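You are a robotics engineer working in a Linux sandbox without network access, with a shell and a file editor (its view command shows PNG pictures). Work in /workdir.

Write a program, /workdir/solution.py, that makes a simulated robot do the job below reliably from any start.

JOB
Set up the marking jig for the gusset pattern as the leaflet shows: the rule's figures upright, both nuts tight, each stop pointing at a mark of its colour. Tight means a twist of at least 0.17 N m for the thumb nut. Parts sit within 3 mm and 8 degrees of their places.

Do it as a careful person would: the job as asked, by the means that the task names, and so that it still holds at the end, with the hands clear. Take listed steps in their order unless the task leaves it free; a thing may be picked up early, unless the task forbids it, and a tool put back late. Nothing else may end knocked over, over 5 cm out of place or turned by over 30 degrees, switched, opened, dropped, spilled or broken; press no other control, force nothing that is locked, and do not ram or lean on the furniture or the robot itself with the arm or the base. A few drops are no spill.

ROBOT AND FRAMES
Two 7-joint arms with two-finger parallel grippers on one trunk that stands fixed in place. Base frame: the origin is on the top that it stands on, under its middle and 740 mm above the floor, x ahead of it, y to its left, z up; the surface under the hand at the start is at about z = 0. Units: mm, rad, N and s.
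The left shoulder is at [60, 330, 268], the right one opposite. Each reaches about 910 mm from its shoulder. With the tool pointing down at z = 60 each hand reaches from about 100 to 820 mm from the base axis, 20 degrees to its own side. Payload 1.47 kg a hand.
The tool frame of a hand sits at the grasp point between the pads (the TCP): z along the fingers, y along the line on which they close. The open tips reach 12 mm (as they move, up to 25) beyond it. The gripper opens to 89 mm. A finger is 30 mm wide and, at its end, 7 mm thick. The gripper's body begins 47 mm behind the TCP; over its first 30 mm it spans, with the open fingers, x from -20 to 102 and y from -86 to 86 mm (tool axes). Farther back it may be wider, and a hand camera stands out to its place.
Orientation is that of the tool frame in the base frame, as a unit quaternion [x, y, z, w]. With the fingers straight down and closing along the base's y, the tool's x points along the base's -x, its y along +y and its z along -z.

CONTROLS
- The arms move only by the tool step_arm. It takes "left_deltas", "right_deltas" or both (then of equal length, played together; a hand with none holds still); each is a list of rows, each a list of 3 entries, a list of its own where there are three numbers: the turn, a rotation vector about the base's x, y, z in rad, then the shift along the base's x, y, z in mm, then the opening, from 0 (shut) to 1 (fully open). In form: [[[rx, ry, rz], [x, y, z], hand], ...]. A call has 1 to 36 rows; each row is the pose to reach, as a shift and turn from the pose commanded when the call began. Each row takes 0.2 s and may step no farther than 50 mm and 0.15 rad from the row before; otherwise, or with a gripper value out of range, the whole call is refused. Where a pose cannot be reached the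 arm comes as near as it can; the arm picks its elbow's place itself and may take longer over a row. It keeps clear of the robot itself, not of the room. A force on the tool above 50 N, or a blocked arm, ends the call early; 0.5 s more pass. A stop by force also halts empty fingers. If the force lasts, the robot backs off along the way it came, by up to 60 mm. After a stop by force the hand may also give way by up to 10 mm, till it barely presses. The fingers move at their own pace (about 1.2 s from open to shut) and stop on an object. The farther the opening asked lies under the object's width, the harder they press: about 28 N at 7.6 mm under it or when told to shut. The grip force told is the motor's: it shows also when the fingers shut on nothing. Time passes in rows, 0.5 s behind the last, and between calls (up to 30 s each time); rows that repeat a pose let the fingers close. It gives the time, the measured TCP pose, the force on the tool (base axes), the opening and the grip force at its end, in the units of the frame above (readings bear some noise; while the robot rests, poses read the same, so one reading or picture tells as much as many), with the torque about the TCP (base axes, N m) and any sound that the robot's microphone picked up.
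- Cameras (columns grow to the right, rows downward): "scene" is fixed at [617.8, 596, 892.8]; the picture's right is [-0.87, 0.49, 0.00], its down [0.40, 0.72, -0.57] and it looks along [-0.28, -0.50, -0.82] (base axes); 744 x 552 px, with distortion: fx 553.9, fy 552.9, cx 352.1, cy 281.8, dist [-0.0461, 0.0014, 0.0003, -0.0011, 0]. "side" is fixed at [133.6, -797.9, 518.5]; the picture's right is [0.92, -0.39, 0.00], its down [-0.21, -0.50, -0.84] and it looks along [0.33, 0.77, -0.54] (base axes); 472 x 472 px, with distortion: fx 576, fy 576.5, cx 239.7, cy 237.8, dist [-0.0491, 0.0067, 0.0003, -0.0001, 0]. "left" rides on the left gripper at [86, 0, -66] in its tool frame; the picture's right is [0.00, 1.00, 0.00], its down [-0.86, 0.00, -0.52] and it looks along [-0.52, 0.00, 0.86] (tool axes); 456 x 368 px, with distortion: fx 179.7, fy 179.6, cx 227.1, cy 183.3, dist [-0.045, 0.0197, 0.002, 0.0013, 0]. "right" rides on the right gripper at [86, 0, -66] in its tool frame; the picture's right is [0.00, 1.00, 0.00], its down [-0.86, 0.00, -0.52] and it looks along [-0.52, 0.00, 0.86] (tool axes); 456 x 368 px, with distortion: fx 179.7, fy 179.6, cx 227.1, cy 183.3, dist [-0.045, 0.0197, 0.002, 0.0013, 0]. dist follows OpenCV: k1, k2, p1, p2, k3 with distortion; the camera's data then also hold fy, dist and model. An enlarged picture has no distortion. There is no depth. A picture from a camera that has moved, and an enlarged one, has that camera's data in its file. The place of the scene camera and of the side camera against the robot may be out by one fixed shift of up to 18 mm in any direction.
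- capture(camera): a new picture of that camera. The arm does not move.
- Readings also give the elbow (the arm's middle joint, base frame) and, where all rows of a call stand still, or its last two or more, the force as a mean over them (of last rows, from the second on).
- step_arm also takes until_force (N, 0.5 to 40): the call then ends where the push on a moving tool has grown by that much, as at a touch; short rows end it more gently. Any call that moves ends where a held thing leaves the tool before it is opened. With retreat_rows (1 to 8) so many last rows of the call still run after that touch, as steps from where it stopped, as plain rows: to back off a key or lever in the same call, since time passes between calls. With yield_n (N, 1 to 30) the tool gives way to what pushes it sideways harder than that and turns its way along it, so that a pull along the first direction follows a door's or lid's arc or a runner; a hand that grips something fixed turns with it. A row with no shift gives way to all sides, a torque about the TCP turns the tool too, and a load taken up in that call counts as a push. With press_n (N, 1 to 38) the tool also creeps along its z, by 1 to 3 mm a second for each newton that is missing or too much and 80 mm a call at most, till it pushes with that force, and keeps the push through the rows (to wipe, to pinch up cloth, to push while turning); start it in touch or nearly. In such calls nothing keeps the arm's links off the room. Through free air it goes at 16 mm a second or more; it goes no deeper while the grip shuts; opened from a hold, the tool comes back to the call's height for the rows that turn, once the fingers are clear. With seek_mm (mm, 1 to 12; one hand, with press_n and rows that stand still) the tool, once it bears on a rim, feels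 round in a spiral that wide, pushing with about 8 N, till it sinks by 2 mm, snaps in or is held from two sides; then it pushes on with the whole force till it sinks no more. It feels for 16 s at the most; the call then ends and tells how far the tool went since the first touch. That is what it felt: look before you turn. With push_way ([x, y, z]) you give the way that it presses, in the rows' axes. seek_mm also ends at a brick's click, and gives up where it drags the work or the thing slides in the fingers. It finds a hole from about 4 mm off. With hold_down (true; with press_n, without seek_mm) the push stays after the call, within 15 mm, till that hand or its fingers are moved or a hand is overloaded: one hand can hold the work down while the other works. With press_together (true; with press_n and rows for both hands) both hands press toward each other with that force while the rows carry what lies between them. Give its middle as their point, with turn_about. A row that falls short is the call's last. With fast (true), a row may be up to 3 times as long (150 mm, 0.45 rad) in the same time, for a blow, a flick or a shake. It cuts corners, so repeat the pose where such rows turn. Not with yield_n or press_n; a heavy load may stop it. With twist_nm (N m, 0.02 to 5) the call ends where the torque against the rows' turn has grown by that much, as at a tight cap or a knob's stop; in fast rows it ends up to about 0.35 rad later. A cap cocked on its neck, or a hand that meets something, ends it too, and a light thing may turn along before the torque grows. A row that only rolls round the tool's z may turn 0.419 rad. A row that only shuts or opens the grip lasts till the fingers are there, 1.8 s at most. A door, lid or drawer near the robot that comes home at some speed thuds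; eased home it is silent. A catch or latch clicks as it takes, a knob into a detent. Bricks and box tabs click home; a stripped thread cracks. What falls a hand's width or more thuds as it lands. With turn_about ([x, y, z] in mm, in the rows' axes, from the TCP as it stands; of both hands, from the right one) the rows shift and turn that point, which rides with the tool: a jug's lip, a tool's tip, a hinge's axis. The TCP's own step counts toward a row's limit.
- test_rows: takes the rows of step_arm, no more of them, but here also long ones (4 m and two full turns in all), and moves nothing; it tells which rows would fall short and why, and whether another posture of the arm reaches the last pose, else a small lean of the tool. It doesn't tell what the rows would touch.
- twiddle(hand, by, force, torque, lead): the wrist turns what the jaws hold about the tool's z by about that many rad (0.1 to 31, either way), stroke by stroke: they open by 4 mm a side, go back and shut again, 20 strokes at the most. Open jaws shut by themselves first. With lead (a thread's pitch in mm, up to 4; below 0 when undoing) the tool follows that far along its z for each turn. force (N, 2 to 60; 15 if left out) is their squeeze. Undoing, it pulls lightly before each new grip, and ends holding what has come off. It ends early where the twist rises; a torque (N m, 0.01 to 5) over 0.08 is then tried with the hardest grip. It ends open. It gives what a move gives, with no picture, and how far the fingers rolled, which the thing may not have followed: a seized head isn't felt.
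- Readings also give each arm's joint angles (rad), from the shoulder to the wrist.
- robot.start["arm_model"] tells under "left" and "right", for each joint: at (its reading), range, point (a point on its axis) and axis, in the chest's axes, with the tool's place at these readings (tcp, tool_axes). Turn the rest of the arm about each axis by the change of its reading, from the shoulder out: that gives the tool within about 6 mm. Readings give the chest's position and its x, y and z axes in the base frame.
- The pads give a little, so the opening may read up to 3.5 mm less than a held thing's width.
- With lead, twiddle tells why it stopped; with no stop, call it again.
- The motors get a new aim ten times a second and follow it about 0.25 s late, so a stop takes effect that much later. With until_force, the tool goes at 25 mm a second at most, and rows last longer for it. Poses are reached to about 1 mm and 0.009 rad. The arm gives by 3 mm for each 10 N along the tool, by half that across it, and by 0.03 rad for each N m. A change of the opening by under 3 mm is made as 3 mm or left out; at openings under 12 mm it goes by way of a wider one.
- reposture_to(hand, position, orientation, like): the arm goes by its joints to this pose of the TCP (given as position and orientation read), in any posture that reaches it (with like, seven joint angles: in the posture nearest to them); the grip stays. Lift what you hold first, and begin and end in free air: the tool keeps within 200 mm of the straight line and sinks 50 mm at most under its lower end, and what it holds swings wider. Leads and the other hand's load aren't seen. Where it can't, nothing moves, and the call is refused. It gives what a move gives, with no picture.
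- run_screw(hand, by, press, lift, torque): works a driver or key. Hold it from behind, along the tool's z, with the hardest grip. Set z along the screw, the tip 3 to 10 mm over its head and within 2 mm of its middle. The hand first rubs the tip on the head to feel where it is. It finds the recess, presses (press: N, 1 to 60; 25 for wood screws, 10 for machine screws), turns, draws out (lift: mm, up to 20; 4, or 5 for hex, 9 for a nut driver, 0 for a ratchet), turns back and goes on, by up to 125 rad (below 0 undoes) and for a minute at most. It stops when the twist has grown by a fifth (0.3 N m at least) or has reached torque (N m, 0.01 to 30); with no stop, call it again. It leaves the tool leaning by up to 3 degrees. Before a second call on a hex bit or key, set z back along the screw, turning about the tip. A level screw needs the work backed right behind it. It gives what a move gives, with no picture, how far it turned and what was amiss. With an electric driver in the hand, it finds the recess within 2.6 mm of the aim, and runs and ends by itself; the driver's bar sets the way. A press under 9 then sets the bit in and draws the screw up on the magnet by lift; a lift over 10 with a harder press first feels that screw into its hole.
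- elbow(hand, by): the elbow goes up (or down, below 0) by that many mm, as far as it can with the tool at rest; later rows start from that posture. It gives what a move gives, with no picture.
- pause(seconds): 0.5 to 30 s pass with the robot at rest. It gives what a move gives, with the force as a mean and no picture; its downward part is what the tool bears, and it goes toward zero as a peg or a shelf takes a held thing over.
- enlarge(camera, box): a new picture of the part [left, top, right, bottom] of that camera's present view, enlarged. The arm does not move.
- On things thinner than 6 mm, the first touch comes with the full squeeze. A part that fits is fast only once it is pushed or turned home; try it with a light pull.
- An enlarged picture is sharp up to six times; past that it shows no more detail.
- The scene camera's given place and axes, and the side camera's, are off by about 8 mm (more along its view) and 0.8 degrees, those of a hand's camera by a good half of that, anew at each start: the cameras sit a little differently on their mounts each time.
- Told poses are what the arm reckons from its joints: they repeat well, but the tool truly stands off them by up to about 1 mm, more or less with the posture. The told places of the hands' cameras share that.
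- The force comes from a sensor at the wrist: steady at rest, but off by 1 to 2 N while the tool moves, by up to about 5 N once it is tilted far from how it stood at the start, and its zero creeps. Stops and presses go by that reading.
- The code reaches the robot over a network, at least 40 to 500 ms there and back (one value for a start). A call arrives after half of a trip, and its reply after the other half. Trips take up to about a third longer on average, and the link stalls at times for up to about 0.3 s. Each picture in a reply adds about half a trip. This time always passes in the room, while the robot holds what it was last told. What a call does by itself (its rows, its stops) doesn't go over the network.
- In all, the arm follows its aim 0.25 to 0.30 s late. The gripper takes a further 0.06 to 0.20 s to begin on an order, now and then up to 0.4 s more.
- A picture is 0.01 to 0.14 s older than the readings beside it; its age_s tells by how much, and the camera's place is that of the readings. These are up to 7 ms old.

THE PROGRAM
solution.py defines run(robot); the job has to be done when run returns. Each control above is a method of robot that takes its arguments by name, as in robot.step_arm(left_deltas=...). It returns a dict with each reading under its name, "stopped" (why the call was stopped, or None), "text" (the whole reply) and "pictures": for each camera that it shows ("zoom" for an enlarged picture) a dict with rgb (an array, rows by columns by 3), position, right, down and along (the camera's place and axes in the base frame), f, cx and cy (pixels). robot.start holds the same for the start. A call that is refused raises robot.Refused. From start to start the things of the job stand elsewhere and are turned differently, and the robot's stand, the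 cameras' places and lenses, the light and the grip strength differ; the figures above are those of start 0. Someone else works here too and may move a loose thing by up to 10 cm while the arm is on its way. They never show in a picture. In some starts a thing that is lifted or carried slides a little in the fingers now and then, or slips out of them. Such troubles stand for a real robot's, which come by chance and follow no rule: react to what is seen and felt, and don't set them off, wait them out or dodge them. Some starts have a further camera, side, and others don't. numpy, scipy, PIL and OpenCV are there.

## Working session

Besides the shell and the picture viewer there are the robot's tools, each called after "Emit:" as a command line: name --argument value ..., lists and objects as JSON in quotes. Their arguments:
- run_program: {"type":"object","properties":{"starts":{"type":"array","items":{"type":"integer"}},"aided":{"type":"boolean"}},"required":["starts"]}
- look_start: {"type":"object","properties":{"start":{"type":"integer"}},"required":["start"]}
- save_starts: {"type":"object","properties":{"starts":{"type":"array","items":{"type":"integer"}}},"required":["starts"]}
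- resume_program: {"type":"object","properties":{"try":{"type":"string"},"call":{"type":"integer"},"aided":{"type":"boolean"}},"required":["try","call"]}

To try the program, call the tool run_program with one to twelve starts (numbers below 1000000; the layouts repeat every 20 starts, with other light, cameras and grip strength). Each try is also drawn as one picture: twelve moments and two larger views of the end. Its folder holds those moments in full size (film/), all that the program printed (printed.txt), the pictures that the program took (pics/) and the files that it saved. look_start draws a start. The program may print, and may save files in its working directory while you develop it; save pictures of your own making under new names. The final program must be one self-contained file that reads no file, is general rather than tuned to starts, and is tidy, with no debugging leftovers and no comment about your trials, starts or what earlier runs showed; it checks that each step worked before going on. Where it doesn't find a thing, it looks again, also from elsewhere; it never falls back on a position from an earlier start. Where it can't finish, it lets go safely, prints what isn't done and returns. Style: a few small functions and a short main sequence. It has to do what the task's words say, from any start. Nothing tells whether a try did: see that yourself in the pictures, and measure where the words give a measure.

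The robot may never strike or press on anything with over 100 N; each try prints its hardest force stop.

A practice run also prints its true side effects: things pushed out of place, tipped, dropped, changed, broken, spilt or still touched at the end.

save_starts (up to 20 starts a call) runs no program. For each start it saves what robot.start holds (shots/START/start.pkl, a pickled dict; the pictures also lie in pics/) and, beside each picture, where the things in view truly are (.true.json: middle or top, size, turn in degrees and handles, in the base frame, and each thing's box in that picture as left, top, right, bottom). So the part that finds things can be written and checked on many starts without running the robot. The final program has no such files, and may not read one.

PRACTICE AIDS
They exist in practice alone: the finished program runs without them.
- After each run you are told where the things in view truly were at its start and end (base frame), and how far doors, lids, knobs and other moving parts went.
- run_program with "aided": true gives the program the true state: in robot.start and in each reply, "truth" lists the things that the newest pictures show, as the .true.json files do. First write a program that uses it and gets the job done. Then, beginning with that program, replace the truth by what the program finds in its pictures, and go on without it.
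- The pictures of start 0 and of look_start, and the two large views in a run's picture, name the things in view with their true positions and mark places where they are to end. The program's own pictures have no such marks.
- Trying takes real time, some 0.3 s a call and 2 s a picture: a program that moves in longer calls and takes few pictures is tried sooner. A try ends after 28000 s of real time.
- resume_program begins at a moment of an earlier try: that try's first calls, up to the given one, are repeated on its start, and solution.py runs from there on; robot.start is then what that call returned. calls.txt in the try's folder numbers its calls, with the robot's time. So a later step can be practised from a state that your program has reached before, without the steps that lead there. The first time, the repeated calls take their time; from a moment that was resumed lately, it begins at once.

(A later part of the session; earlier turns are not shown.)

```bash
cd /workdir; cat src/c_view.py src/d_fit.py src/d_search.py
```

```text
# ---------------------------------------------------------------- pictures

MOUNT = frame((86.3, 0, -67), unit(np.array([-0.8561, 0, -0.5168])), unit(np.array([-0.5168, 0, 0.8561])))


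# Materials in light and shade, against the jig's grey: log(red / green), log(blue / green), log(brightness).
COLOURS = {
    "table": [(-0.09, 0.11, -0.35), (-0.11, 0.13, -0.8), (-0.22, 0.21, -0.4), (-0.2, 0.18, -1.1)],
    "pale": [(0, 0, 0.1), (0, 0, -0.25), (0.04, 0, 0.25), (0.08, -0.05, 0.3), (0.06, -0.03, -0.1)],
    "cream": [(0.1, -0.2, 0.25), (0.11, -0.2, -0.05)],
    "wood": [(0.24, -0.3, -0.25), (0.28, -0.36, -0.8), (0.32, -0.44, -1.2), (0.2, -0.26, 0.1), (0.14, -0.17, -0.5)],
    "dark": [(0.06, 0.01, -0.6), (0.03, 0.02, -1.3), (0.12, -0.08, -1.3)],
    "brown": [(0.39, -0.18, -0.3), (0.41, -0.29, -1.0), (0.49, -0.39, -1.35)],
    "red": [(0.8, -0.05, -0.3), (1.15, -0.15, -0.9), (0.85, -0.3, -0.9)],
    "gold": [(0.27, -0.72, -0.2), (0.29, -1.1, -0.2), (0.42, -1.0, -0.9), (0.13, -0.45, 0.4), (0.3, -0.68, -0.9)],
    "blue": [(-0.3, 0.41, -0.2), (-0.5, 0.52, -0.9), (-0.18, 0.36, -0.85), (-0.02, 0.25, -0.8)],
    "green": [(-0.65, -0.57, -1.0), (-0.25, -0.52, -0.8)],
}
NAMES = np.array([name for name, shades in COLOURS.items() for _ in shades])
SHADES = np.array([shade for shades in COLOURS.values() for shade in shades], 'f4') * np.float32((1, 1, 0.22))
TABLE_GREY = (0.60, 0.67, 0.76)


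def told_camera(picture):
    T = pose(picture["position"])
    T[:3, :3] = Rotation.from_matrix(np.c_[picture["right"], picture["down"], picture["along"]]).as_matrix()
    return T


def fill(mask, pixels):
    cv2.fillConvexPoly(mask, cv2.convexHull((pixels.clip(-9000, 9000) * 16).astype('i4')), 1, shift=4)


class View:
    """An undistorted picture of a hand's camera, with the pose and opening of that hand."""

    def __init__(self, picture, tool, mount, opening, grey):
        self.rgb = np.ascontiguousarray(picture["rgb"])
        self.f, self.centre = picture["f"], np.array([picture["cx"], picture["cy"]])
        self.tool, self.mount, self.opening, self.grey = tool, mount, opening, grey
        self.size = np.array(self.rgb.shape[1::-1])

    def smooth(self):
        return cv2.GaussianBlur(self.rgb.astype('f4'), (0, 0), 0.8)

    def shades(self):
        """For each pixel, the nearest of the known shades."""
        light = np.log(self.smooth / np.float32(self.grey) + 0.04)
        tint = np.dstack([light[..., 0] - light[..., 1], light[..., 2] - light[..., 1], 0.22 * light.mean(2)])
        return (2 * tint @ SHADES.T - (SHADES ** 2).sum(1)).argmax(2).astype('u1')

    def coloured(self, *names):
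        return np.isin(NAMES, names).astype('f4')[self.shades]

    def silhouette(self, solids, T):
        mask = np.zeros(self.size[::-1], 'u1')
        for solid in solids:
            fill(mask, self.project(apply(T, solid.corners)))
        return mask

    @property
    def camera(self):
        return self.tool @ self.mount

    @property
    def eye(self):
        return self.camera[:3, 3]

    def pixels(self, local):
        """Pixels of points given in the camera's frame."""
        return self.centre + self.f * local[..., :2] / np.maximum(local[..., 2:], 1.0)

    def project(self, points):
        return self.pixels(apply(inv(self.camera), points))

    def rays(self, pixels):
        flat_part = (np.asarray(pixels, float) - self.centre) / self.f
        return unit(np.concatenate([flat_part, np.ones_like(flat_part[..., :1])], -1) @ self.camera[:3, :3].T)

    def on_level(self, pixels, z):
        rays = self.rays(pixels)
        return self.eye + rays * (z - self.eye[2]) / np.minimum(rays[..., 2:], -1e-3)

    def holds(self, pixels, margin=2):
        return ((pixels >= margin) & (pixels < self.size - 1 - margin)).all(-1)


# ---------------------------------------------------------------- fitting shapes to pictures

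def hidden(view, points, others):
    """Which points the hand or the other things keep from the camera."""
    covered = np.zeros(len(points), bool)
    for shape, T in [(hand_shape(round(view.opening), wrist=False), view.tool)] + [(o.shape, o.pose) for o in others]:
        back = inv(T)
        covered |= shape.hides(apply(back, view.eye), apply(back, points))
    return covered


def outline(shape, T, view, others):
    """The edge samples that show in the view: their points, weights, pixels and normals in the picture."""
    seen, rim = shape.visible(apply(inv(T), view.eye))
    points = apply(T, shape.points[seen])
    pixels = view.project(points)
    keep = np.flatnonzero(view.holds(pixels, 3))
    keep = keep[~hidden(view, points[keep], others)]
    tangents = unit(view.project(points + 0.1 * shape.tangents[seen] @ T[:3, :3].T) - pixels)
    return shape.points[seen][keep], np.where(rim, 1, 0.6)[keep], pixels[keep], tangents[keep, ::-1] * (1, -1)


def sample(image, pixels):
    return cv2.remap(image, pixels.astype('f4'), None, cv2.INTER_LINEAR, borderMode=cv2.BORDER_REPLICATE)


def nearest_edges(view, pixels, normals, reach):
    """How far along its normal each pixel finds an edge, and how clear that edge is (0 to 1)."""
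    steps = np.arange(-np.ceil(reach) - 1, np.ceil(reach) + 1.1, 0.5)
    grid = pixels[:, None] + steps[:, None] * normals[:, None]
    profile = np.mean([sample(view.smooth, grid + k * normals[:, None, ::-1] * (1, -1)) for k in (-1.5, 0, 1.5)], 0)
    slope = norm(profile[:, 2:] - profile[:, :-2], axis=2) / (profile.mean((1, 2))[:, None] + 20)
    before, here, after, steps = slope[:, :-2], slope[:, 1:-1], slope[:, 2:], steps[2:-2]
    merit = ((here >= after) & (here > before)) * np.clip(here / 0.08 - 0.15, 0, 1) * np.exp(-(steps / reach) ** 2)
    best = np.arange(len(pixels)), merit.argmax(1)
    return steps[best[1]] + ((before - after) / (before - 2 * here + after - 1e-9))[best] / 4, merit[best]


def best_slide(view, pixels, normals, reach):
    """The shift in the picture, up to the reach, that lays the outline on the most edges."""
    image = cv2.GaussianBlur(np.log(view.smooth + 20), (0, 0), max(1, reach / 16))
    steps = np.linspace(-reach, reach, 25)
    shifts = np.array(list(itertools.product(steps, steps)))
    every = len(pixels) // 300 + 1
    grid, step = pixels[::every] + shifts[:, None], normals[::every] * max(1, reach / 16)
    slope = norm(sample(image, grid + step) - sample(image, grid - step), axis=2)
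    return shifts[(np.tanh(slope / 0.25).mean(1) - 0.04 * (norm(shifts, axis=1) / reach) ** 2).argmax()]


def adjust(shape, views, model, spread, reaches, others=(), slides=()):
    """Parameters, expected within their spread of zero, for which the shape's edges meet the pictures' edges.

    model(parameters) gives the shape's pose and the cameras' mount. In the first rounds the outline slides as a
    whole, by up to the slides (mm); the reaches (mm) then narrow the search for each edge.
    """
    spread = np.asarray(spread, float)
    x = np.zeros(len(spread))
    for slide, reach in [(slide, reaches[0]) for slide in slides] + [(0, reach) for reach in reaches]:
        T, mount = model(x * spread)
        varied = [model((x + 0.01 * step) * spread) for step in np.eye(len(x))]
        rows = []
        for view in views:
            view.mount = view.mount if mount is None else mount
            points, weights, pixels, normals = outline(shape, T, view, others)
            if len(points) < 8:
                continue
            scale = view.f / norm(apply(T, points) - view.eye, axis=1)
            shift = best_slide(view, pixels, normals, slide * scale.mean()) if slide else np.zeros(2)
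            offsets, merits = nearest_edges(view, pixels + shift, normals, max(reach * scale.mean(), 1.5))
            moved = [view.pixels(apply(inv(view.tool @ (view.mount if m is None else m)) @ P, points)) for P, m in varied]
            slopes = np.einsum('knj,nj->nk', np.array(moved) - pixels, normals) / 0.01
            rows.append(np.c_[slopes / scale[:, None], (offsets + normals @ shift) / scale,
                              weights * merits * 100 / max(len(points), 40)])
        if not rows:
            break
        J, misses, weights = np.vstack(rows)[:, :-2], *np.vstack(rows)[:, -2:].T
        step = np.zeros(len(x))
        for width in (slide + reach) * np.array((1, 1 / 2, 1 / 3, 1 / 3)):
            weighed = J.T * weights / (1 + ((misses - J @ step) / width) ** 2)
            step = np.linalg.solve(weighed @ J + np.eye(len(x)), weighed @ misses - x)
        x = x + step
    return model(x * spread)


def nudged(shape, T, step, axes=np.eye(4)):
    """The pose shifted (mm) and turned about the shape's middle (degrees) along the axes."""
    turn = pose(turn=axes[:3, :3] @ np.radians(step[3:]))
    return shifted(turn @ shifted(T, -apply(T, shape.centre)), apply(T, shape.centre) + axes[:3, :3] @ step[:3])


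def fit(shape, T, views, spread, others=(), slides=(), reaches=(2.5, 1.5, 1, 0.7, 0.7), axes=np.eye(4)):
    """Refine a pose. The spread is what is expected of shifts (mm) and turns (degrees) along the axes."""
    return adjust(shape, views, lambda step: (nudged(shape, T, step, axes), None), spread, reaches, others, slides)[0]


def calibrate(jig, views):
    """The jig's pose and the camera's mount from views of the jig that one hand took from several sides."""
    def model(x):
        return jig @ flat(*x[:2], 0, np.radians(x[2])), MOUNT @ pose(x[3:6], np.radians(x[6:]))
    return adjust(JIG, views, model, (8, 8, 2, 6, 6, 6, 0.5, 0.5, 0.5), (3, 2, 1.5, 1, 0.7, 0.7), slides=(16, 12, 8))


def edge_match(shape, T, views, others=()):
    """The share of the shape's visible edges that the pictures show."""
    merits, weights = [np.zeros(1)], [np.ones(1)]
    for view in views:
        points, weight, pixels, normals = outline(shape, T, view, others)
        if len(points):
            reach = max(1.5, 0.8 * view.f / norm(apply(T, points).mean(0) - view.eye))
            merits.append(nearest_edges(view, pixels, normals, reach)[1])
            weights.append(weight)
    return np.average(np.concatenate(merits), weights=np.concatenate(weights))


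# ---------------------------------------------------------------- finding things by their colours

CELL = 2.0
PLAN = np.dstack(np.meshgrid(np.arange(84, 760, CELL), np.arange(-860, 860, CELL), 20.0, indexing="ij"))
SURE = 0.62


def grey_of(views):
    """What the jig's grey looks like to this camera, told from the bench top, the bluest large surface."""
    bench = PLAN[40:220:3, 200:660:3].reshape(-1, 3)
    seen = np.vstack([sample(v.smooth, v.project(bench)[None])[0][v.holds(v.project(bench))] for v in views])
    blueness = seen[:, 2] / (seen[:, 0] + 1)
    return np.median(seen[blueness > np.percentile(blueness, 70)], 0) / TABLE_GREY


def covered_by(view, things):
    mask = view.silhouette(hand_shape(round(view.opening), wrist=False).solids[:6], view.tool)
    for thing in things:
        mask |= view.silhouette(thing.shape.solids, thing.pose)
    return mask


def plan_of(views, masked=()):
    """The colour names on the bench from above, each place taken from the view that sees it most steeply."""
    shades, best = np.full(PLAN.shape[:2], len(NAMES)), np.full(PLAN.shape[:2], np.inf)
    for view in views:
        blind = cv2.dilate(covered_by(view, masked), np.ones((5, 5), 'u1'))
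        pixels = view.project(PLAN)
        slant = norm(PLAN[..., :2] - view.eye[:2], axis=2) / view.eye[2]
        better = view.holds(pixels) & (slant < best)
        column, row = pixels[better].round().astype(int).T
        better[better] = clear = blind[row, column] == 0
        shades[better], best[better] = view.shades[row[clear], column[clear]], slant[better]
    return np.append(NAMES, "")[shades]


def find_table(plan):
    """Which cells of the plan lie on the bench top, which is 1.2 m wide."""
    share = np.convolve((plan == "table").mean(0), np.ones(round(1200 / CELL)), "same")
    return abs(PLAN[..., 1] - PLAN[0, share.argmax(), 1]) < 585


def find_rectangle(share, half_x, half_y):
    """The flat pose of the rectangle that covers most of the share and has least of it just outside."""
    share = cv2.resize(share.astype('f4'), None, fx=0.5, fy=0.5, interpolation=cv2.INTER_AREA)
    middle = round((np.hypot(half_x, half_y) + 20) / (2 * CELL))
    found = []
    for yaw in np.radians(np.arange(0, 180, 2.5)):
        inner, outer = np.zeros((2, 2 * middle + 1, 2 * middle + 1), 'f4')
        for mask, margin in ((inner, 0), (outer, 14)):
            corners = apply(flat(0, 0, 0, yaw), rectangle(0, 0, 0, half_x + margin, half_y + margin))
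            fill(mask, corners[:, 1::-1] / (2 * CELL) + middle)
        score = cv2.filter2D(share, -1, inner / inner.sum() - 0.6 * (outer - inner) / (outer - inner).sum(),
                             borderType=cv2.BORDER_CONSTANT)
        found.append((score.max(), *PLAN[::2, ::2].reshape(-1, 3)[score.argmax(), :2], yaw))
    _, x, y, yaw = max(found)
    return flat(x + CELL / 2, y + CELL / 2, 0, yaw)


def find_leaflet(views):
    """The pose at which the leaflet's face is pale and the bench around it is not."""
    face = np.array([(x, y, 5 + x * 265 / 154) for x in (2, 20, 40, 60) for y in np.linspace(-207, 207, 15)])
    beside = np.vstack([face[:15] - (8, 0, 8), face[::15] - (0, 7, 0), face[14::15] + (0, 7, 0)])
    maps = [cv2.blur(view.coloured("pale"), (3, 3)) - 0.5 for view in views]

    def best(poses):
        def paleness(points):
            pixels = [view.project(points @ poses[:, :3, :3].swapaxes(1, 2) + poses[:, None, :3, 3]) for view in views]
            return sum(sample(m, p) * v.holds(p) for m, v, p in zip(maps, views, pixels)).clip(-0.5, 0.5).mean(1)
        return poses[(paleness(face) - paleness(beside)).argmax()]
    rough = best(np.array([flat(x, y) for x in range(420, 700, 5) for y in range(-400, 400, 5)]))
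    return best(np.array([rough @ flat(x, y, 0, yaw) for x in range(-12, 13, 2) for y in range(-12, 13, 2)
                          for yaw in np.radians(np.arange(-6, 6.1, 0.5))]))


def find_blobs(share, radius, count):
    """The middles of up to so many patches on the plan, the thickest first."""
    share = cv2.morphologyEx(share.astype('u1'), cv2.MORPH_CLOSE, cv2.getStructuringElement(cv2.MORPH_ELLIPSE, (5, 5)))
    depth = cv2.distanceTransform(share, cv2.DIST_L2, 5) * CELL
    places = []
    while len(places) < count and depth.max() > 3.5:
        near = norm(PLAN - PLAN.reshape(-1, 3)[depth.argmax()], axis=2) < max(radius, depth.max() + 14)
        places.append(np.average(PLAN[near], 0, depth[near] ** 2))
        depth[near] = 0
    return places


def match(kind, T, views, others=()):
    """How well the pictures bear out a pose, from 0 to 1: by the edges, and by the colour on each side of them."""
    inside, outside = [[0.0]], [[0.0]]
    for view in views:
        points, _, pixels, normals = outline(kind.shape, T, view, others)
        if len(points):
            step = normals * max(2, 1.3 * view.f / norm(apply(T, points).mean(0) - view.eye))
            probes = np.vstack([pixels + step, pixels - step])[None]
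            within = sample(view.silhouette(kind.shape.solids, T), probes)[0] > 0
            alike = covered_by(view, [o for o in others if (o.kind.colours[0] if o.kind else "pale") == kind.colours[0]])
            own, trim = (sample(view.coloured(*names), probes)[0] for names in (kind.colours[:1], kind.colours[1:]))
            inside.append((own + 0.7 * trim)[within])
            outside.append((own * (sample(alike, probes)[0] == 0))[~within])
    colour = np.concatenate(inside).mean() * (1 - np.concatenate(outside).mean())
    return np.sqrt(colour * edge_match(kind.shape, T, views, others))


def marks_seen(colours, points, views):
    """For each point, the share of the views that show one of the colours there."""
    pixels = [view.project(points) for view in views]
    seen = sum(sample(view.coloured(*colours), p[None])[0] * view.holds(p) for view, p in zip(views, pixels))
    return seen / np.maximum(sum(view.holds(p) for view, p in zip(views, pixels)), 1)


def standing_on(up):
    """The shortest turn that brings this direction to the vertical."""
    return pose(turn=Rotation.align_vectors([Z], [up])[0].as_rotvec())


def bearing(kind, T):
    """The part's axes as far as its likeness lets them be told."""
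    x = T[:3, 0]
    return np.r_[T[:3, 2], x if kind.likeness == 1 else np.outer(x, x).ravel() * 0.7 * (kind.likeness == 2)]


@functools.cache
def attitudes(kind):
    """Rotations that cover all distinct ways in which the kind can lie."""
    ups = [unit(np.array(u)) for u in itertools.product((-1, 0, 1), repeat=3) if any(u)]
    ups += [unit(np.array(u)) for s in itertools.product((-1, 1), (-0.41, 0.41)) for u in itertools.permutations((*s, 0))]
    if kind.likeness > 2:
        ups = [(np.sin(a), 0, np.cos(a)) for a in np.radians(np.arange(0, 181, 15))]
    found = {}
    for up, yaw in itertools.product(ups, np.radians(np.arange(0, 360, 15))):
        R = flat(0, 0, 0, yaw) @ standing_on(up)
        found.setdefault(tuple((bearing(kind, R).round(3) + 0.0).ravel()), R)
    return list(found.values())


def guesses(kind, place, views, others, count=30):
    """The poses near the place whose silhouettes best cover what else has the kind's colour."""
    shape = kind.shape
    cell = min(shape.radius / 15, 2.2)
    half, wander = int(shape.radius / cell) + 2, max(20, 0.8 * shape.radius)
    across, heights = np.arange(-wander, wander, 1.7 * cell), np.arange(4, 30 + wander, 1.7 * cell)
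    centres = np.array(list(itertools.product(place[0] + across, place[1] + across, heights)))
    sides = []
    for view in views:
        ray = unit(place - view.eye)
        axes = frame(place, unit(np.cross(ray, X)), ray)[:3, :2].T
        spots = ((centres - place) @ axes.T / cell).round().astype(int)
        span = abs(spots).max()
        steps = cell * np.arange(-span - half, span + half + 1)
        pixels = view.project(place + np.dstack(np.meshgrid(steps, steps)) @ axes)
        signed = view.coloured(*kind.colours[:1]) + view.coloured(*kind.colours) - 1
        signed[covered_by(view, [o for o in others if o.kind]) > 0] = -0.2
        sides.append((axes, sample(signed, pixels) * view.holds(pixels), (spots + span) @ (1, 2 * span + 1)))
    scored = []
    for R in attitudes(kind):
        total = np.where(centres[:, 2] + ((shape.corners - shape.centre) @ R[2, :3]).min() < -2, -np.inf, 0)
        for axes, signed, spots in sides:
            mask = np.zeros((2 * half + 1, 2 * half + 1), 'f4')
            for solid in shape.solids:
                fill(mask, (solid.corners - shape.centre) @ R[:3, :3].T @ axes.T / cell + half)
            total = total + cv2.matchTemplate(signed, mask, cv2.TM_CCORR).ravel()[spots]
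        scored.append((total.max(), pose(centres[total.argmax()]) @ R @ pose(-shape.centre)))
    best = []
    for _, T in sorted(scored, key=first, reverse=True):
        if len(best) < count and all(norm(bearing(kind, T) - bearing(kind, B)) > 0.3 for B in best):
            best.append(T)
    return best


def best_fit(kind, starts, views, others, spread=(3, 3, 3, 12, 12, 12), axes=np.eye(4), least=6):
    """The match and the pose of the best fit from these starts; a good one ends the trying after the least number."""
    best = 0, starts[0]
    for rank, T in enumerate(starts):
        T = fit(kind.shape, T, views, spread, others, (3,) * (rank % 2), (2.5, 1.5, 1, 1, 0.7), axes)
        merit = match(kind, T, views, others) * (apply(T, kind.shape.corners)[:, 2].min() > -4)
        if kind.marks and len(views) > 2:
            merit *= 0.7 + min(0.3, 0.7 * marks_seen(kind.colours[1:], apply(T, kind.marks), views).mean())
        best = max(best, (merit, T), key=first)
        if best[0] > 0.82 and rank + 1 >= least:
            break
    return best


def refit(kind, T, views, others, spread, axes=np.eye(4)):
    """The match and the pose of a part that is expected within about the spread of this pose."""
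    steps = [np.zeros(6)] * 2 + [sign * step for step in np.diag(spread) if norm(step) > 1.9 for sign in (1, -1)]
    return best_fit(kind, [nudged(kind.shape, T, step, axes) for step in steps], views, others, spread, axes, least=2)


def locate(kind, place, views, others, hint=None):
    """The match and the pose of what looks most like a part of this kind near the place."""
    if kind in (RULE, PATTERN):
        starts = [flat(*hint[:2, 3], z, yaw_of(hint) + turn) @ flat(x, 0) for z in (21, 4) for x in (0, -14, 14)
                  for turn in (0, np.pi)]
        starts = [fit(kind.shape, T, views, (8, 8, 6, 3, 3, 3), others, (16, 8), (3,)) for T in starts]
        best = best_fit(kind, starts, views, others, (2, 2, 2, 2, 1, 1), hint, least=2)
    else:
        best = best_fit(kind, [hint] * (hint is not None) + guesses(kind, place, views, others), views, others)
        for _ in range(2):
            if 0.4 < best[0] < 0.85:
                best = max(best, refit(kind, best[1], views, others, (3, 3, 3, 9, 9, 9)), key=first)
    merit, T = best
    up = T[:3, :3] @ unit(T[2, :3] * (abs(T[2, :3]) > 0.14))
    level = nudged(kind.shape, T, np.r_[0, 0, 0, np.degrees(np.cross(up, Z))])
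    levelled = refit(kind, level, views, others, (1.5, 1.5, 1.5, 0.1, 0.1, 1.5))
    return levelled if levelled[0] > merit - 0.025 else best
```

```bash
cd /workdir; cat src/e_arm.py src/f_bench.py
```

```text
# ---------------------------------------------------------------- one arm

OPEN = 88.8
DOWN = pose(turn=(0, np.pi, 0))


class Trouble(Exception):
    """A step did not go as planned."""


class JigMoved(Trouble):
    """The jig has to be found anew."""


def pointing_down(x, y, z, yaw=0.0):
    return flat(x, y, z, yaw) @ DOWN


def twist_between(A, B):
    """The part of the turn from A to B that is a roll about the tool's z."""
    x, y, z, w = Rotation.from_matrix(A[:3, :3].T @ B[:3, :3]).as_quat(canonical=True)
    return 2 * np.arctan2(z, w)


def between(A, B, twist, part):
    """The pose part of the way from A to B, with this much roll in all."""
    swing = turn_between(A @ flat(0, 0, 0, twist), B)
    T = pose(turn=swing * part) @ A @ flat(0, 0, 0, twist * part)
    T[:3, 3] = A[:3, 3] + part * (B[:3, 3] - A[:3, 3])
    return T


def rows_between(A, B, stride, twist=None):
    """Poses that lead straight from A to B, at most a stride apart."""
    twist = twist_between(A, B) if twist is None else twist
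    swing = norm(turn_between(A @ flat(0, 0, 0, twist), B))
    n = int(np.ceil(max(gap(A, B)[0] / stride, (abs(twist) + swing) / 0.145, 1)))
    return [between(A, B, twist, k / n) for k in range(1, n + 1)]


class Chain:
    """Kinematics of one arm."""

    def __init__(self, start, side):
        model = start["arm_model"][side]
        chest = pose(start["chest position"])
        self.at, self.range = np.array(model["at"]), np.array(model["range"])
        self.points, self.axes = apply(chest, model["point"]), unit(np.array(model["axis"]))
        self.tool = chest @ frame(model["tcp"], *unit(np.array(model["tool_axes"][1:])))
        self.shoulder, self.sense = self.points[0], np.sign(self.axes[0, 2])

    def forward(self, q):
        """The tool's pose, and a point and the direction of each joint's axis."""
        T, points, axes = np.eye(4), [], []
        for point, axis, angle in zip(self.points, self.axes, q - self.at):
            points.append(T[:3, :3] @ point + T[:3, 3])
            axes.append(T[:3, :3] @ axis)
            joint = pose(turn=axis * angle)
            joint[:3, 3] = point - joint[:3, :3] @ point
            T = T @ joint
        return T @ self.tool, np.array(points), np.array(axes)

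    def solve(self, goal):
        """Joints that reach the goal with the elbow up, or None if it is out of reach."""
        wrist = apply(goal, (0, 0, -250)) - self.shoulder
        if not 180 < norm(wrist) < 720:
            return None
        q = np.array([self.sense * np.arctan2(wrist[1], wrist[0]), 0.1, 0, 1.8, 0, 1.2, 0])
        q[6] = self.sense * twist_between(self.forward(q)[0], goal)
        for _ in range(30):
            T, points, axes = self.forward(q)
            miss = np.r_[(goal[:3, 3] - T[:3, 3]) / 300, turn_between(T, goal)]
            J = np.vstack([np.cross(axes, T[:3, 3] - points).T / 300, axes.T])
            rise = np.r_[np.cross(axes[:3], points[3] - points[:3])[:, 2] / 400, 0, 0, 0, 0] - 0.1 * q * np.eye(7)[2]
            step = J.T @ inv(J @ J.T + 1e-3 * np.eye(6)) @ miss + rise - inv(J.T @ J + 1e-6 * np.eye(7)) @ J.T @ J @ rise
            q = q + step * min(1, 0.5 / (abs(step).max() + 1e-9))
            q[:6] = np.clip(q[:6], self.range[:6, 0] + 0.1, self.range[:6, 1] - 0.1)
            if abs(step).max() < 3e-3:
                break
        q[6] = (q[6] + np.pi) % (2 * np.pi) - np.pi
        return q if norm(miss) < 0.01 else None

    def twist_to(self, q, goal):
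        """The roll that leads from these joints to the goal without passing the wrist's stop."""
        start, end = self.forward(q)[0], self.solve(goal)
        short = twist_between(start, goal)
        halfway = start if end is None else self.forward((q + end) / 2)[0]
        return min(short, short - np.copysign(2 * np.pi, short), key=lambda t: gap(between(start, goal, t, 0.5), halfway)[1])


class Arm:
    """Moves one hand to poses in the base frame and takes its pictures."""

    def __init__(self, robot, side):
        self.robot, self.side, self.reply = robot, side, robot.start
        self.chain = Chain(robot.start, side)
        self.outward = np.sign(self.chain.shoulder[1])
        self.home = np.array([340, 230 * self.outward, 260])
        self.lens, self.mount, self.grey = robot.start["pictures"][side], MOUNT, None
        self.pose, self.asked, self.parked = self.measured(), OPEN, False
        self.camera_offset = (told_camera(self.lens) @ inv(MOUNT))[:3, 3] - self.pose[:3, 3]
        self.part, self.hold = None, None

    def ask(self, control, **arguments):
        try:
            return getattr(self.robot, control)(**arguments)
        except self.robot.Refused as refusal:
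            raise Trouble(f"the robot refused: {refusal}") from refusal

    def reading(self, name):
        return np.array(self.reply[f"{self.side}_{name}"])

    @property
    def opening(self):
        return float(self.reading("width"))

    def measured(self):
        return pose(self.reading("position"), Rotation.from_quat(self.reading("orientation")).as_rotvec())

    def distance_to(self, points):
        return norm(points[..., :2] - self.chain.shoulder[:2], axis=-1)

    def wrist(self, tool):
        """The frame of the wrist's housing, which stands out toward the shoulder."""
        inward = (self.chain.shoulder - tool[:3, 3]) * (1, 1, 0)
        return frame(tool[:3, 3], unit(np.cross(tool[:3, 2], inward)), tool[:3, 2])

    def reposture(self, joints):
        """Swing the elbow so that the joints come near these, with the tool staying where it is."""
        orientation = Rotation.from_matrix(self.pose[:3, :3]).as_quat().tolist()
        with contextlib.suppress(Trouble):
            self.ask("reposture_to", hand=self.side, position=self.pose[:3, 3].tolist(), orientation=orientation, like=joints)
        self.settle()

    def raise_elbow(self):
        with contextlib.suppress(Trouble):
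            self.ask("elbow", hand=self.side, by=300)
        self.parked = False
        self.settle()

    def settle(self):
        self.reply = self.ask("pause", seconds=0.5)
        self.pose = self.measured()

    def deltas(self, poses):
        """The rows for these poses; their turns run on past half a circle."""
        rows, turn = [], np.zeros(3)
        for T in poses:
            short = turn_between(self.pose, T)
            turn = short + 2 * np.pi * unit(short) * round((turn - short) @ unit(short) / (2 * np.pi))
            rows.append([turn.tolist(), (T[:3, 3] - self.pose[:3, 3]).tolist(), self.asked / OPEN])
        return {f"{self.side}_deltas": rows}

    def can_play(self, poses):
        every = -(-len(poses) // 36)
        return f"{self.side} hand would fall short" not in self.ask("test_rows", **self.deltas(poses[::-every][::-1]))

    def play(self, poses, **options):
        """Go through the poses, one a row. False if the call was stopped or fell short."""
        self.parked = False
        for start in range(0, len(poses), 36):
            batch = poses[start:start + 36]
            self.reply = self.ask("step_arm", **self.deltas(batch), **options)
            self.pose = batch[-1]
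            distance, angle = gap(self.pose, self.measured())
            if self.reply["stopped"] or distance > 4 or angle > 2:
                self.settle()
                return False
        return True

    def feel(self, goal, stride=5.0, force=5.0):
        """Go straight to the goal, but stop at a touch. Returns how far short of it the tool ends."""
        self.play(rows_between(self.pose, goal, stride), until_force=force)
        return gap(self.pose, goal)[0]

    def seek(self):
        """Feel around for the hole on whose rim the held part stands, and push the part into it."""
        self.play([self.pose], press_n=8, seek_mm=4, push_way=[0, 0, -1])
        self.settle()

    def grip(self, opening):
        self.asked = float(np.clip(opening, 0, OPEN))
        self.play([self.pose])

    def grips(self, width):
        return width - 3.8 < self.opening < width + 2 and self.reading("gripper_force") > 5

    def stroke(self, start, by, torque):
        """Roll back to the start, grip what is between the fingers and screw it on. True if the twist rose to the torque."""
        self.play(rows_between(self.pose, start, 5))
        self.reply = self.ask("twiddle", hand=self.side, by=float(by), lead=1.0, torque=torque)
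        stopped, self.asked = self.reply["stopped"], self.opening
        self.settle()
        return "twist" in (stopped or "")

    def picture(self, box):
        picture = self.ask("enlarge", camera=self.side, box=[float(b) for b in box])["pictures"]["zoom"]
        self.pose = shifted(told_camera(picture) @ inv(MOUNT), -self.camera_offset)
        return View(picture, self.pose, self.mount, self.opening, self.grey)

    def zoom(self, point, radius):
        """An enlarged picture of what lies within the radius of a point."""
        local = apply(inv(self.pose @ self.mount), point)
        size = np.array(self.lens["rgb"].shape[1::-1])
        half = size * np.clip(self.lens["f"] * radius * norm(local) / local[2] ** 2 / size[1], 1 / 12, 0.47)
        middle = np.clip((self.lens["cx"], self.lens["cy"]) + self.lens["f"] * local[:2] / local[2], half, size - half)
        return self.picture([*(middle - half), *(middle + half)])

    def tiles(self):
        """Four enlarged pictures that cover the camera's view."""
        size = np.array(self.lens["rgb"].shape[1::-1])
        corners = itertools.product((0.01, 0.47), (0.01, 0.25))
        return [self.picture([*(size * corner), *(size * np.add(corner, 0.52))]) for corner in corners]


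# ---------------------------------------------------------------- the bench, and moving about it

class Bench:
    """The two arms and what is known of the things before them."""

    def __init__(self, robot):
        self.arms = [Arm(robot, "left"), Arm(robot, "right")]
        self.stand = [Thing(TABLE, np.eye(4)), Thing(TRUNK, np.eye(4))]
        self.jig = self.leaflet = self.top = None
        self.trays, self.parts = [], []
        self.hints, self.setbacks = {}, []

    def things(self, but=None):
        return [t for t in (*self.stand, self.jig, self.leaflet, *self.trays, *self.parts) if t not in (None, but)]

    def near(self, point, reach, but=None):
        """The things that may hide some of what lies within the reach of a point."""
        return [t for t in self.things(but)[2:] if norm(t.centre - point) < t.shape.radius + reach + 60]

    def beside(self, part):
        return self.near(part.centre, part.shape.radius, part)

    def loose(self, kind):
        return [part for part in self.parts if part.kind is kind and part.place is None]

    def missing(self):
        return [kind for kind in KINDS for _ in range(kind.count - sum(part.kind is kind for part in self.parts))]

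    def forget(self, part):
        self.parts = [other for other in self.parts if other is not part]
        self.hints[part.kind] = part.pose

    def move_jig(self, T):
        self.jig.pose = T
        for part in self.parts:
            if part.place is not None:
                part.pose = T @ part.place

    def nearest_arm(self, point):
        return min(self.arms, key=lambda arm: arm.distance_to(point))

    def handiest_arm(self, point):
        return min(self.arms, key=lambda arm: abs(arm.distance_to(point) - 430))


def routes(bench, arm, A, B, twist, part=None, hold=None):
    """Ways from A up, across and down to B that keep the hand and its part clear, the lowest first."""
    space = Space(bench.things(part))
    hand = hand_shape(round(max(arm.asked, 0 if part else arm.opening) / 4) * 4 + 2)

    def room(T):
        least = space.clearance(hand, T, space.clearance(WRIST, arm.wrist(T), 14))
        least = min(least, (arm.distance_to(apply(T, (0, 0, -250))) - 185) / 3)
        return space.clearance(part.shape, T @ hold, least) if part else least

    def needed(T):
        return min(13, *(had - 1 + norm((T - end)[:2, 3]) / 10 + gap(T, end)[1] / 8 for end, had in ends))
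    ends = [(T, room(T)) for T in (A, B)]
    detours = [None, arm.home[:2], (400, 330 * arm.outward), (330, 60 * arm.outward)]
    for height, detour in itertools.product((0, 110, 150, 200, 260, 330), detours):
        up, over = (lifted(T, max(0, height - T[2, 3])) for T in (A, B))
        middle = between(up, over, twist, 0.5)
        if detour is not None:
            middle = frame((*detour, middle[2, 3]), unit(np.cross(-Z, middle[:3, 0])), -Z)
        across = rows_between(up, middle, 48, twist / 2) + rows_between(middle, over, 48, twist / 2)
        rows = rows_between(A, up, 30) + [up] + across + [over] + rows_between(over, B, 25)
        if all(room(T) > needed(T) for T in rows):
            yield rows


def way_to(bench, arm, goal, then=()):
    """Rows that bring the hand to the goal so that it can go on through the further poses; None if there are none."""
    twist = arm.chain.twist_to(arm.reading("joint angles"), goal)
    ways = itertools.islice(routes(bench, arm, arm.pose, goal, twist, arm.part, arm.hold), 4)
    return next((rows for rows in ways if arm.can_play([*rows, *then])), None)


def go(bench, arm, goal):
    rows = way_to(bench, arm, goal)
    if not rows:
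        arm.raise_elbow()
        rows = way_to(bench, arm, goal)
    if not rows or not arm.play(rows):
        raise Trouble(f"the {arm.side} hand {'was stopped on its' if rows else 'has no free'} way")


def park(bench, arm):
    """Take the hand to its side of the bench and lean the upper arm away from the middle."""
    if not arm.parked:
        arm.asked = OPEN
        go(bench, arm, pointing_down(290, 600 * arm.outward, 280, np.radians(230) * arm.outward))
        arm.reposture([0.3, -0.85, -0.85, 2.25, -0.65, 1.5, 0.6])
        arm.parked = True


def make_way(bench, arm):
    for other in bench.arms:
        if other is not arm:
            park(bench, other)
    if arm.parked:
        arm.raise_elbow()


def travel(bench, arm, goal):
    make_way(bench, arm)
    go(bench, arm, goal)


def look_from(bench, arm, point, distance, turn):
    """Bring the camera to about this distance from the point: beyond it, or so many degrees around it."""
    away = point - arm.chain.shoulder
    T = pointing_down(0, 0, 0, np.arctan2(away[1], away[0]) + np.pi + np.radians(turn))
    T[:3, 3] = point - T[:3, :3] @ (MOUNT[:3, 3] + distance * unit(np.array([-0.45, 0, 1])))
    T[2, 3] = max(T[2, 3], 160)
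    arm.asked, space = OPEN, Space(bench.things())
    for pull in (0, 0.15, 0.3, 0.5, 0.75, 1):
        goal = shifted(T, pull * (arm.home - T[:3, 3]))
        if strain(arm, goal, space) < 1.5 and space.clearance(hand_shape(OPEN), goal, 25) > 24:
            with contextlib.suppress(Trouble):
                return travel(bench, arm, goal)
    raise Trouble(f"the {arm.side} hand finds no place to look from")


def strain(arm, tool, space):
    """How awkward a pose is for the arm: 0 if easy, infinite if out of reach."""
    q = arm.chain.solve(tool)
    if q is None or space.clearance(WRIST, arm.wrist(tool), 8) < 8:
        return np.inf
    over = np.maximum(0, (1 - q[3], q[3] - 2.7, abs(q[4]) - 1, 0.35 - q[5], abs(q[6]) - 1.6, abs(q[6]) - 2.5))
    blind = TRUNK.hides(apply(tool, MOUNT[:3, 3]), apply(tool, rectangle(0, 0, 25, 20, 20))).any()
    return over @ (2.5, 3, 0.4, 2, 0.4, 4) + 3 * blind


# ---------------------------------------------------------------- taking stock

TRAY_COLOURS = ("wood", "cream", "gold", "brown", "red")
OVERLOOKS = ((330, 330, 0), (420, 250, 180), (380, 400, 90), (380, 150, -90))


def overview(bench, attempt):
    """For each arm, pictures of its side of the bench from high up; each attempt looks from elsewhere."""
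    x, y, yaw = OVERLOOKS[attempt % len(OVERLOOKS)]
    views = {}
    for arm in sorted(bench.arms, key=lambda arm: arm.parked):
        arm.asked = OPEN
        travel(bench, arm, pointing_down(x, y * arm.outward, 380, np.radians(yaw) * arm.outward))
        views[arm] = arm.tiles()
        if arm.grey is None:
            arm.grey = grey_of(views[arm])
        for view in views[arm]:
            view.grey = arm.grey
    return views


def set_camera(bench, arm, far_views, attempt):
    """Find how the camera sits on the hand, and with it the jig's exact pose. True if the pictures then agree."""
    close_views = []
    for x, distance, turn in ((-110, 230, -135), (110, 300, -45), (-110, 300, 45), (110, 230, 135)):
        point = apply(bench.jig.pose, (x, 0, 20))
        look_from(bench, arm, point, distance + 30 * attempt, turn)
        close_views.append(arm.zoom(point, 125))
    views, found = close_views + far_views, []
    for turn in (0, np.pi):
        T, mount = calibrate(bench.jig.pose @ flat(0, 0, 0, turn), views)
        found.append((min(edge_match(JIG, T, [view]) for view in close_views), T, mount))
    merit, bench.jig.pose, arm.mount = max(found, key=first)
    for view in views:
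        view.mount = arm.mount
    return merit > 0.55


def follow_jig(bench, views):
    """Correct the jig's pose from views that should show it about where it was."""
    T = fit(JIG, bench.jig.pose, views, (5, 5, 0.7, 0.1, 0.1, 1.5), bench.parts, (8, 4))
    if edge_match(JIG, T, views, bench.parts) < 0.48:
        raise JigMoved("the jig is not where it was")
    bench.move_jig(T)


def find_board(shape, share, views, *known):
    """The pose of the jig or a tray: where the plan shows its colours, or one of the known poses if that fits better."""
    rough = find_rectangle(share, *shape.corners.max(0)[:2] - 4)
    poses = [fit(shape, T, views, (6, 6, 0.3, 0.1, 0.1, 2), slides=(10, 6))
             for T in (*known, rough, rough @ flat(0, 0, 0, np.pi))]
    return max(poses, key=lambda T: edge_match(shape, T, views))


def survey(bench, attempt):
    """Find the jig, the leaflet and the trays, and set both cameras; returns views of the whole bench."""
    tiles = overview(bench, attempt)
    views = sum(tiles.values(), [])
    plan = plan_of(views)
    bench.top = find_table(plan)
    bench.leaflet = Thing(LEAFLET, find_leaflet(views))
    bench.jig = Thing(JIG, find_rectangle((plan == "pale") * bench.top, 190, 72))
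    if not all(set_camera(bench, arm, tiles[arm], attempt) for arm in reversed(tiles)):
        raise Trouble("the jig was not found")
    bench.leaflet.pose, wooden = find_leaflet(views), np.isin(plan_of(views), TRAY_COLOURS) * bench.top
    leftward = PLAN[..., 1] > bench.jig.pose[1, 3]
    bench.trays = [Thing(shape, find_board(shape, wooden * side, tiles[arm]))
                   for shape, side, arm in zip((LEFT_TRAY, RIGHT_TRAY), (leftward, ~leftward), bench.arms)]
    return views


def resurvey(bench, attempt):
    """Find the jig and the trays near where they were; returns views of the whole bench."""
    views = sum(overview(bench, attempt).values(), [])
    plan = plan_of(views, [bench.leaflet])
    for board, colours in zip((bench.jig, *bench.trays), (("pale", "cream"), TRAY_COLOURS, TRAY_COLOURS)):
        nearby = norm(PLAN - board.centre, axis=2) < board.shape.radius + 100
        board.pose = find_board(board.shape, np.isin(plan, colours) * nearby * bench.top, views, board.pose)
    bench.move_jig(bench.jig.pose)
    return views


def take_stock(bench, attempt):
    """See anew where everything is; the rule, the pattern and the pencil are first looked for on their racks."""
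    views = resurvey(bench, attempt) if bench.trays else survey(bench, attempt)
    bench.parts = [part for part in bench.parts if part.place is not None]
    racks = {RULE: (0, -19, 21), PATTERN: (0, 59, 21), PENCIL: (-110, -79, 7)}
    bench.hints = {kind: bench.trays[0].pose @ pose(racks[kind]) for kind in bench.missing() if kind in racks}
    search(bench, views)


def likely_places(bench, views, spare):
    """Where the plan shows the colours of missing parts that no known thing explains: kinds, point and rough pose."""
    wanted = [kind for kind in bench.missing() if kind not in bench.hints]
    plan = plan_of(views, [bench.leaflet, *bench.parts] + [Thing(kind.shape, T) for kind, T in bench.hints.items()])
    places = []
    for colour in dict.fromkeys(kind.colours[0] for kind in wanted):
        kinds, share = [kind for kind in wanted if kind.colours[0] == colour], (plan == colour) * bench.top
        if kinds[0] in (RULE, PATTERN):
            share *= JIG.solids[0].distance(apply(inv(bench.jig.pose), PLAN.reshape(-1, 3))).reshape(share.shape) > 8 \
                if colour == "pale" else True
            T = lifted(find_rectangle(share, *kinds[0].shape.corners.max(0)[:2]), 15)
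            places.append((kinds, T[:3, 3], T))
        else:
            radius = min(kind.shape.radius for kind in kinds)
            places += [(list(dict.fromkeys(kinds)), point, None) for point in find_blobs(share, radius, len(kinds) + spare)]
    return places


def identify(bench, kinds, point, hint, views):
    """Add the missing part that these views show near the point, if they show one."""
    best = SURE, None, None
    for kind in kinds:
        if kind in bench.missing() and best[0] < 0.85:
            best = max(best, (*locate(kind, point, views, bench.near(point, kind.shape.radius), hint), kind), key=first)
    _, T, kind = best
    if kind:
        part = Thing(kind.shape, T, kind)
        if all(norm(other.centre - part.centre) > 8 for other in bench.parts):
            bench.parts.append(part)


def inspect(bench, places, attempt):
    """Look at the places from three sides, group by group, and add the parts that lie there."""
    while places:
        arm = min((bench.nearest_arm(point) for _, point, _ in places), key=lambda arm: arm.parked)
        points = np.array([point for _, point, _ in places])
        own = np.array([bench.nearest_arm(point) is arm for point in points])
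        chosen = own & (norm(points - np.median(points[own], 0), axis=1) < 260)
        chosen[own.argmax()] |= not chosen.any()
        group, places = list(itertools.compress(places, chosen)), list(itertools.compress(places, ~chosen))
        middle = (points[chosen].min(0) + points[chosen].max(0)) / 2
        radii = [1.2 * max(kind.shape.radius for kind in kinds) + 18 for kinds, _, _ in group]
        shots = []
        for turn in np.array((-120, 0, 120)) + (0, 20, -20)[attempt % 3]:
            look_from(bench, arm, middle, 250 if len(group) == 1 and radii[0] < 100 else 320, turn)
            shots.append([arm.zoom(point, radius) for point, radius in zip([middle, *points[chosen]], [220, *radii])])
        wide_views, *close_views = map(list, zip(*shots))
        for tray in bench.trays:
            if norm(tray.centre - middle) < 120:
                tray.pose = fit(tray.shape, tray.pose, wide_views, (2, 2, 0.3, 0.1, 0.1, 0.7), bench.parts, (4,))
        for place, views in zip(group, close_views):
            identify(bench, *place, views)


def search(bench, views=None):
    """Look for the parts that aren't accounted for: where they are expected, and then all over the bench."""
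    for attempt in range(5):
        places = [([kind], apply(T, kind.shape.centre), T) for kind, T in bench.hints.items()]
        if views:
            places += likely_places(bench, views, attempt)
        bench.hints = {}
        inspect(bench, places, attempt)
        if not bench.missing():
            return
        views = sum(overview(bench, attempt).values(), []) if attempt < 4 else None
```

```bash
cd /workdir; cat src/g_plan.py
```

```text
# ---------------------------------------------------------------- choosing how to move a part

@dataclass(eq=False)
class Grasp:
    """The tool's pose in a part's frame, the part's width there, and the opening to come and go with."""
    pose: np.ndarray
    width: float
    opening: float
    cost: float

    @property
    def hand(self):
        return hand_shape(self.opening, self.width + 5)


def with_play(T, width, cost):
    """A grasp with much and with little play between the open fingers and the part."""
    return [Grasp(T, width, width + play, cost + extra) for play, extra in ((11, 0), (6, 0.6))]


def ways_to_pinch(strip):
    """A strip is held by its edges: deep where there is room under it, else between the corners of leaning pads."""
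    width = np.ptp(strip.shape.corners[:, 1])
    pinches = ((0, 0, strip.bite, 0), (0.7, 15, 1, 10), (-0.7, -15, 1, 10))
    return [with_play(pointing_down(0, 0, -depth, yaw) @ pose(turn=(0, lean, 0)) @ pose((side, 0, -fingertip(width))), width, cost)
            for yaw in (0, np.pi) for lean, side, depth, cost in pinches]


@functools.cache
def ways_to_hold(kind):
    """For each direction from which the fingers can take the kind, its grasps, the firmest first."""
    ways = ways_to_pinch(kind) if kind.bite else []
    for middle, half, axis, cost in kind.waists:
        closing, u, v = np.roll(np.eye(3), -axis, 0)
        width, tip = 2 * half[axis], fingertip(2 * half[axis])
        face = middle + np.array([a * u + b * v for a, b in itertools.product(np.linspace(-0.9, 0.9, 10), repeat=2)]) * half
        for angle, sign in itertools.product(np.radians(range(0, 360, 10)), (1, -1) if kind.likeness == 1 else (1,)):
            z, grasps = np.cos(angle) * u + np.sin(angle) * v, []
            extent = abs(z) @ half
            depths = np.arange(max(extent + 2, 6), 5.3 - extent, -max(1.5, extent / 7))
            for depth, side in itertools.product(depths, (0, -6, 6, -12, 12)):
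                T = frame(middle + z * (depth - tip), sign * closing, z) @ pose((side, 0, 0))
                local = apply(inv(T), face)
                cover = np.mean((abs(local[:, 0]) < 15) & (abs(local[:, 2] - tip + 21) < 19))
                if cover > 0.2:
                    grasps += with_play(T, width, cost + 2.5 * (1 - cover) ** 2 + 0.02 * abs(side) + 0.01 * (extent - depth))
            if grasps:
                ways.append(sorted(grasps, key=lambda grasp: grasp.cost))
    return ways


def lookout(tool):
    """Where the hand waits and looks before it goes to this pose."""
    return lifted(backed(tool, 55), 60)


class Stance:
    """A way of holding a part at one pose, and what that costs in strain and in lack of room."""

    def __init__(self, part, way, T, space, slack, cost, place=None):
        self.part, self.way, self.pose, self.space, self.place = part, way, T, space, place
        self.slack, self.cost, self.tool, self.strains, self.squeezes = slack, cost, T @ way[0].pose, {}, {}

    def strain(self, arm):
        if arm not in self.strains:
            cost = strain(arm, self.tool, self.space) + 0.1 * arm.parked
            self.strains[arm] = max(cost, strain(arm, lookout(self.tool), self.space)) if cost < np.inf else cost
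        return self.strains[arm]

    def likeness(self, other):
        """1 for stances in which the tool stands the same, down to 0 for those that differ much."""
        same_place = norm(self.tool[:3, 3] - other.tool[:3, 3]) < 60
        return same_place * max(0, (self.tool[:3, :3] * other.tool[:3, :3]).sum() - 2)

    def tightness(self, grasp):
        if grasp not in self.squeezes:
            tool, least = lifted(self.pose, self.slack) @ grasp.pose, 3.5
            for T in (tool, backed(tool, 12), backed(tool, 35), lifted(tool, 20), lookout(tool)):
                least = self.space.clearance(grasp.hand, T, least, 0.7) if least > 0.7 else least
            self.squeezes[grasp] = 0.3 * (3.5 - least) ** 2 if least > 0.7 else np.inf
        return self.squeezes[grasp]


@dataclass
class Leg:
    """One move of a part by one hand."""
    arm: Arm
    grasp: Grasp
    take: Stance
    give: Stance


def uprightness(up):
    """0 for a part that stands upright, 1 for one that lies, 2 for one that is upside down."""
    return round(np.arccos(np.clip(up[2], -1, 1)) / (np.pi / 2))


def resting_poses(bench, part, next_arm):
    """Costs and poses for putting the part aside on clear bench, where the next arm can take it up."""
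    spots = PLAN[::10, ::10][(bench.top & np.roll(bench.top, 40, 1) & np.roll(bench.top, -40, 1))[::10, ::10]] * (1, 1, 0.3)
    room = np.min([t.shape.distance(apply(inv(t.pose), spots)) for t in bench.things()[1:]], 0)
    costs = np.where(room > part.shape.radius + 12, (np.maximum(0, 130 - room) / 70) ** 2, np.inf)
    costs += norm(spots - part.centre, axis=1) / 600
    costs += np.maximum(0, 260 - spots[:, 0]) / 50
    for arm in (bench.handiest_arm(part.centre), next_arm):
        costs += np.maximum(0, abs(arm.distance_to(spots) - 400) - 70) / 80
    found, before = [], uprightness(part.pose[2])
    while len(found) < 48 * len(part.kind.rests) and costs.min() < np.inf:
        spot, cost = spots[costs.argmin()], costs.min() + 3.5 + 3 * part.moves
        costs[norm(spots - spot, axis=1) < 110] = np.inf
        for up, yaw in itertools.product(part.kind.rests, np.radians(range(0, 360, 30))):
            R = flat(0, 0, 0, yaw) @ standing_on(up)
            T = shifted(R, (*(spot - apply(R, part.shape.centre))[:2], -apply(R, part.shape.corners)[:, 2].min()))
            inward = max(0, apply(R, Z if uprightness(up) < 2 else -Y) @ unit((next_arm.chain.shoulder - spot) * (1, 1, 0)))
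            no_gain = (3 + 3 * before + 5 * part.moves) * (uprightness(up) >= before)
            found.append((cost + 3 * uprightness(up) + no_gain + inward, T, None))
    return found


def pairings(bench, part, ends):
    """Stances for taking the part and for giving it up at one of the ends, paired, with the cost of their leaning."""
    kind, crowded, free = part.kind, Space(bench.things()), Space(bench.things(part))
    ups, steepest = np.reshape([T[2, :3] for _, T, _ in ends], (-1, 3)), max(kind.lean, 62)
    for way in ways_to_hold(kind):
        tool, takes, gives = way[0].pose, [], []
        for T in (part.pose @ turn for turn in kind.turns):
            if lean_of(T @ tool) < steepest:
                takes.append(Stance(part, way, T, crowded, kind.slack[0], 1.2 * (lean_of(T @ tool) / 45) ** 2))
        for cost, T, place in itertools.compress(ends, (ups @ tool[:3, 2] < -np.cos(np.radians(steepest))) & bool(takes)):
            lean, camera_down = lean_of(T @ tool), max(0, -(T @ tool)[2, 0])
            if place is None:
                gives.append(Stance(part, way, T, free, kind.slack[1], cost + (lean / 45) ** 2))
            elif lean <= kind.lean:
                gives.append(Stance(part, way, T, free, kind.slack[2], cost + 2 * (lean / 45) ** 2 + 1.5 * camera_down, place))
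        yield from ((take.cost + give.cost, take, give) for take in takes for give in gives)


def cheapest(pairs, arms, refused):
    """The leg that costs least; it costs more to stand much as the arm has already failed to."""
    best, least = None, np.inf
    for (base, take, give), arm in itertools.product(pairs, arms):
        if base >= least:
            break
        for stance in (take, give):
            base += stance.strain(arm) + 3 * sum(map(stance.likeness, refused[arm])) if base < least else 0
        for grasp in take.way:
            cost = base + grasp.cost
            if cost >= least:
                break
            for stance in (take, give):
                cost += stance.tightness(grasp) if cost < least else 0
            if cost < least:
                best, least = Leg(arm, grasp, take, give), cost
    return best


def out_of_reach(bench, leg):
    """The stance that the arm can't get to along a free way, if there is one."""
    arm, part = leg.arm, leg.take.part
    take, give = leg.take.pose @ leg.grasp.pose, leg.give.pose @ leg.grasp.pose
    make_way(bench, arm)
    arm.asked, taking, joints = leg.grasp.opening, [backed(take, 35), take], arm.chain.solve(take)
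    if joints is None or not way_to(bench, arm, lookout(take), taking):
        return leg.take
    start, end = lifted(take, RISE), lifted(give, part.kind.entry + HOVER)
    carries = routes(bench, arm, start, end, arm.chain.twist_to(joints, end), part, inv(leg.grasp.pose))
    if not any(way_to(bench, arm, lookout(take), taking + rows + [give, lookout(give)]) for rows in itertools.islice(carries, 3)):
        return leg.give
    return None


def choose_leg(bench, jobs):
    """The best leg for one of the jobs, each a part with its possible ends; None if there is none."""
    pairs = sorted((pair for part, ends in jobs for pair in pairings(bench, part, ends)), key=first)
    refused = {arm: [stance for other, stance in bench.setbacks if other is arm] for arm in bench.arms}
    for _ in range(20):
        leg = cheapest(pairs, bench.arms, refused)
        stance = leg and out_of_reach(bench, leg)
        if not stance:
            return leg
        stance.strains[leg.arm] = np.inf
        refused[leg.arm].append(stance)


def plan_move(bench, kind, place):
    """A leg that fits a part of this kind, or makes that easier: by turning it, passing it on or clearing its neighbour."""
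    goal, parts = bench.jig.pose @ place, bench.loose(kind)
    next_arm = bench.handiest_arm(goal[:3, 3])
    seats = [(0, goal @ turn, place @ turn) for turn in kind.turns]
    leg = choose_leg(bench, [(part, seats + resting_poses(bench, part, next_arm)) for part in parts])
    if not leg:
        def distance(other):
            return min(norm(other.centre - point) for point in [goal[:3, 3]] + [part.centre for part in parts])
        for other in sorted((p for p in bench.parts if p.place is None and p not in parts and distance(p) < 130), key=distance):
            leg = leg or choose_leg(bench, [(other, resting_poses(bench, other, next_arm))])
    if not leg:
        raise Trouble(f"no grasp reaches the {kind.name}")
    return leg
```

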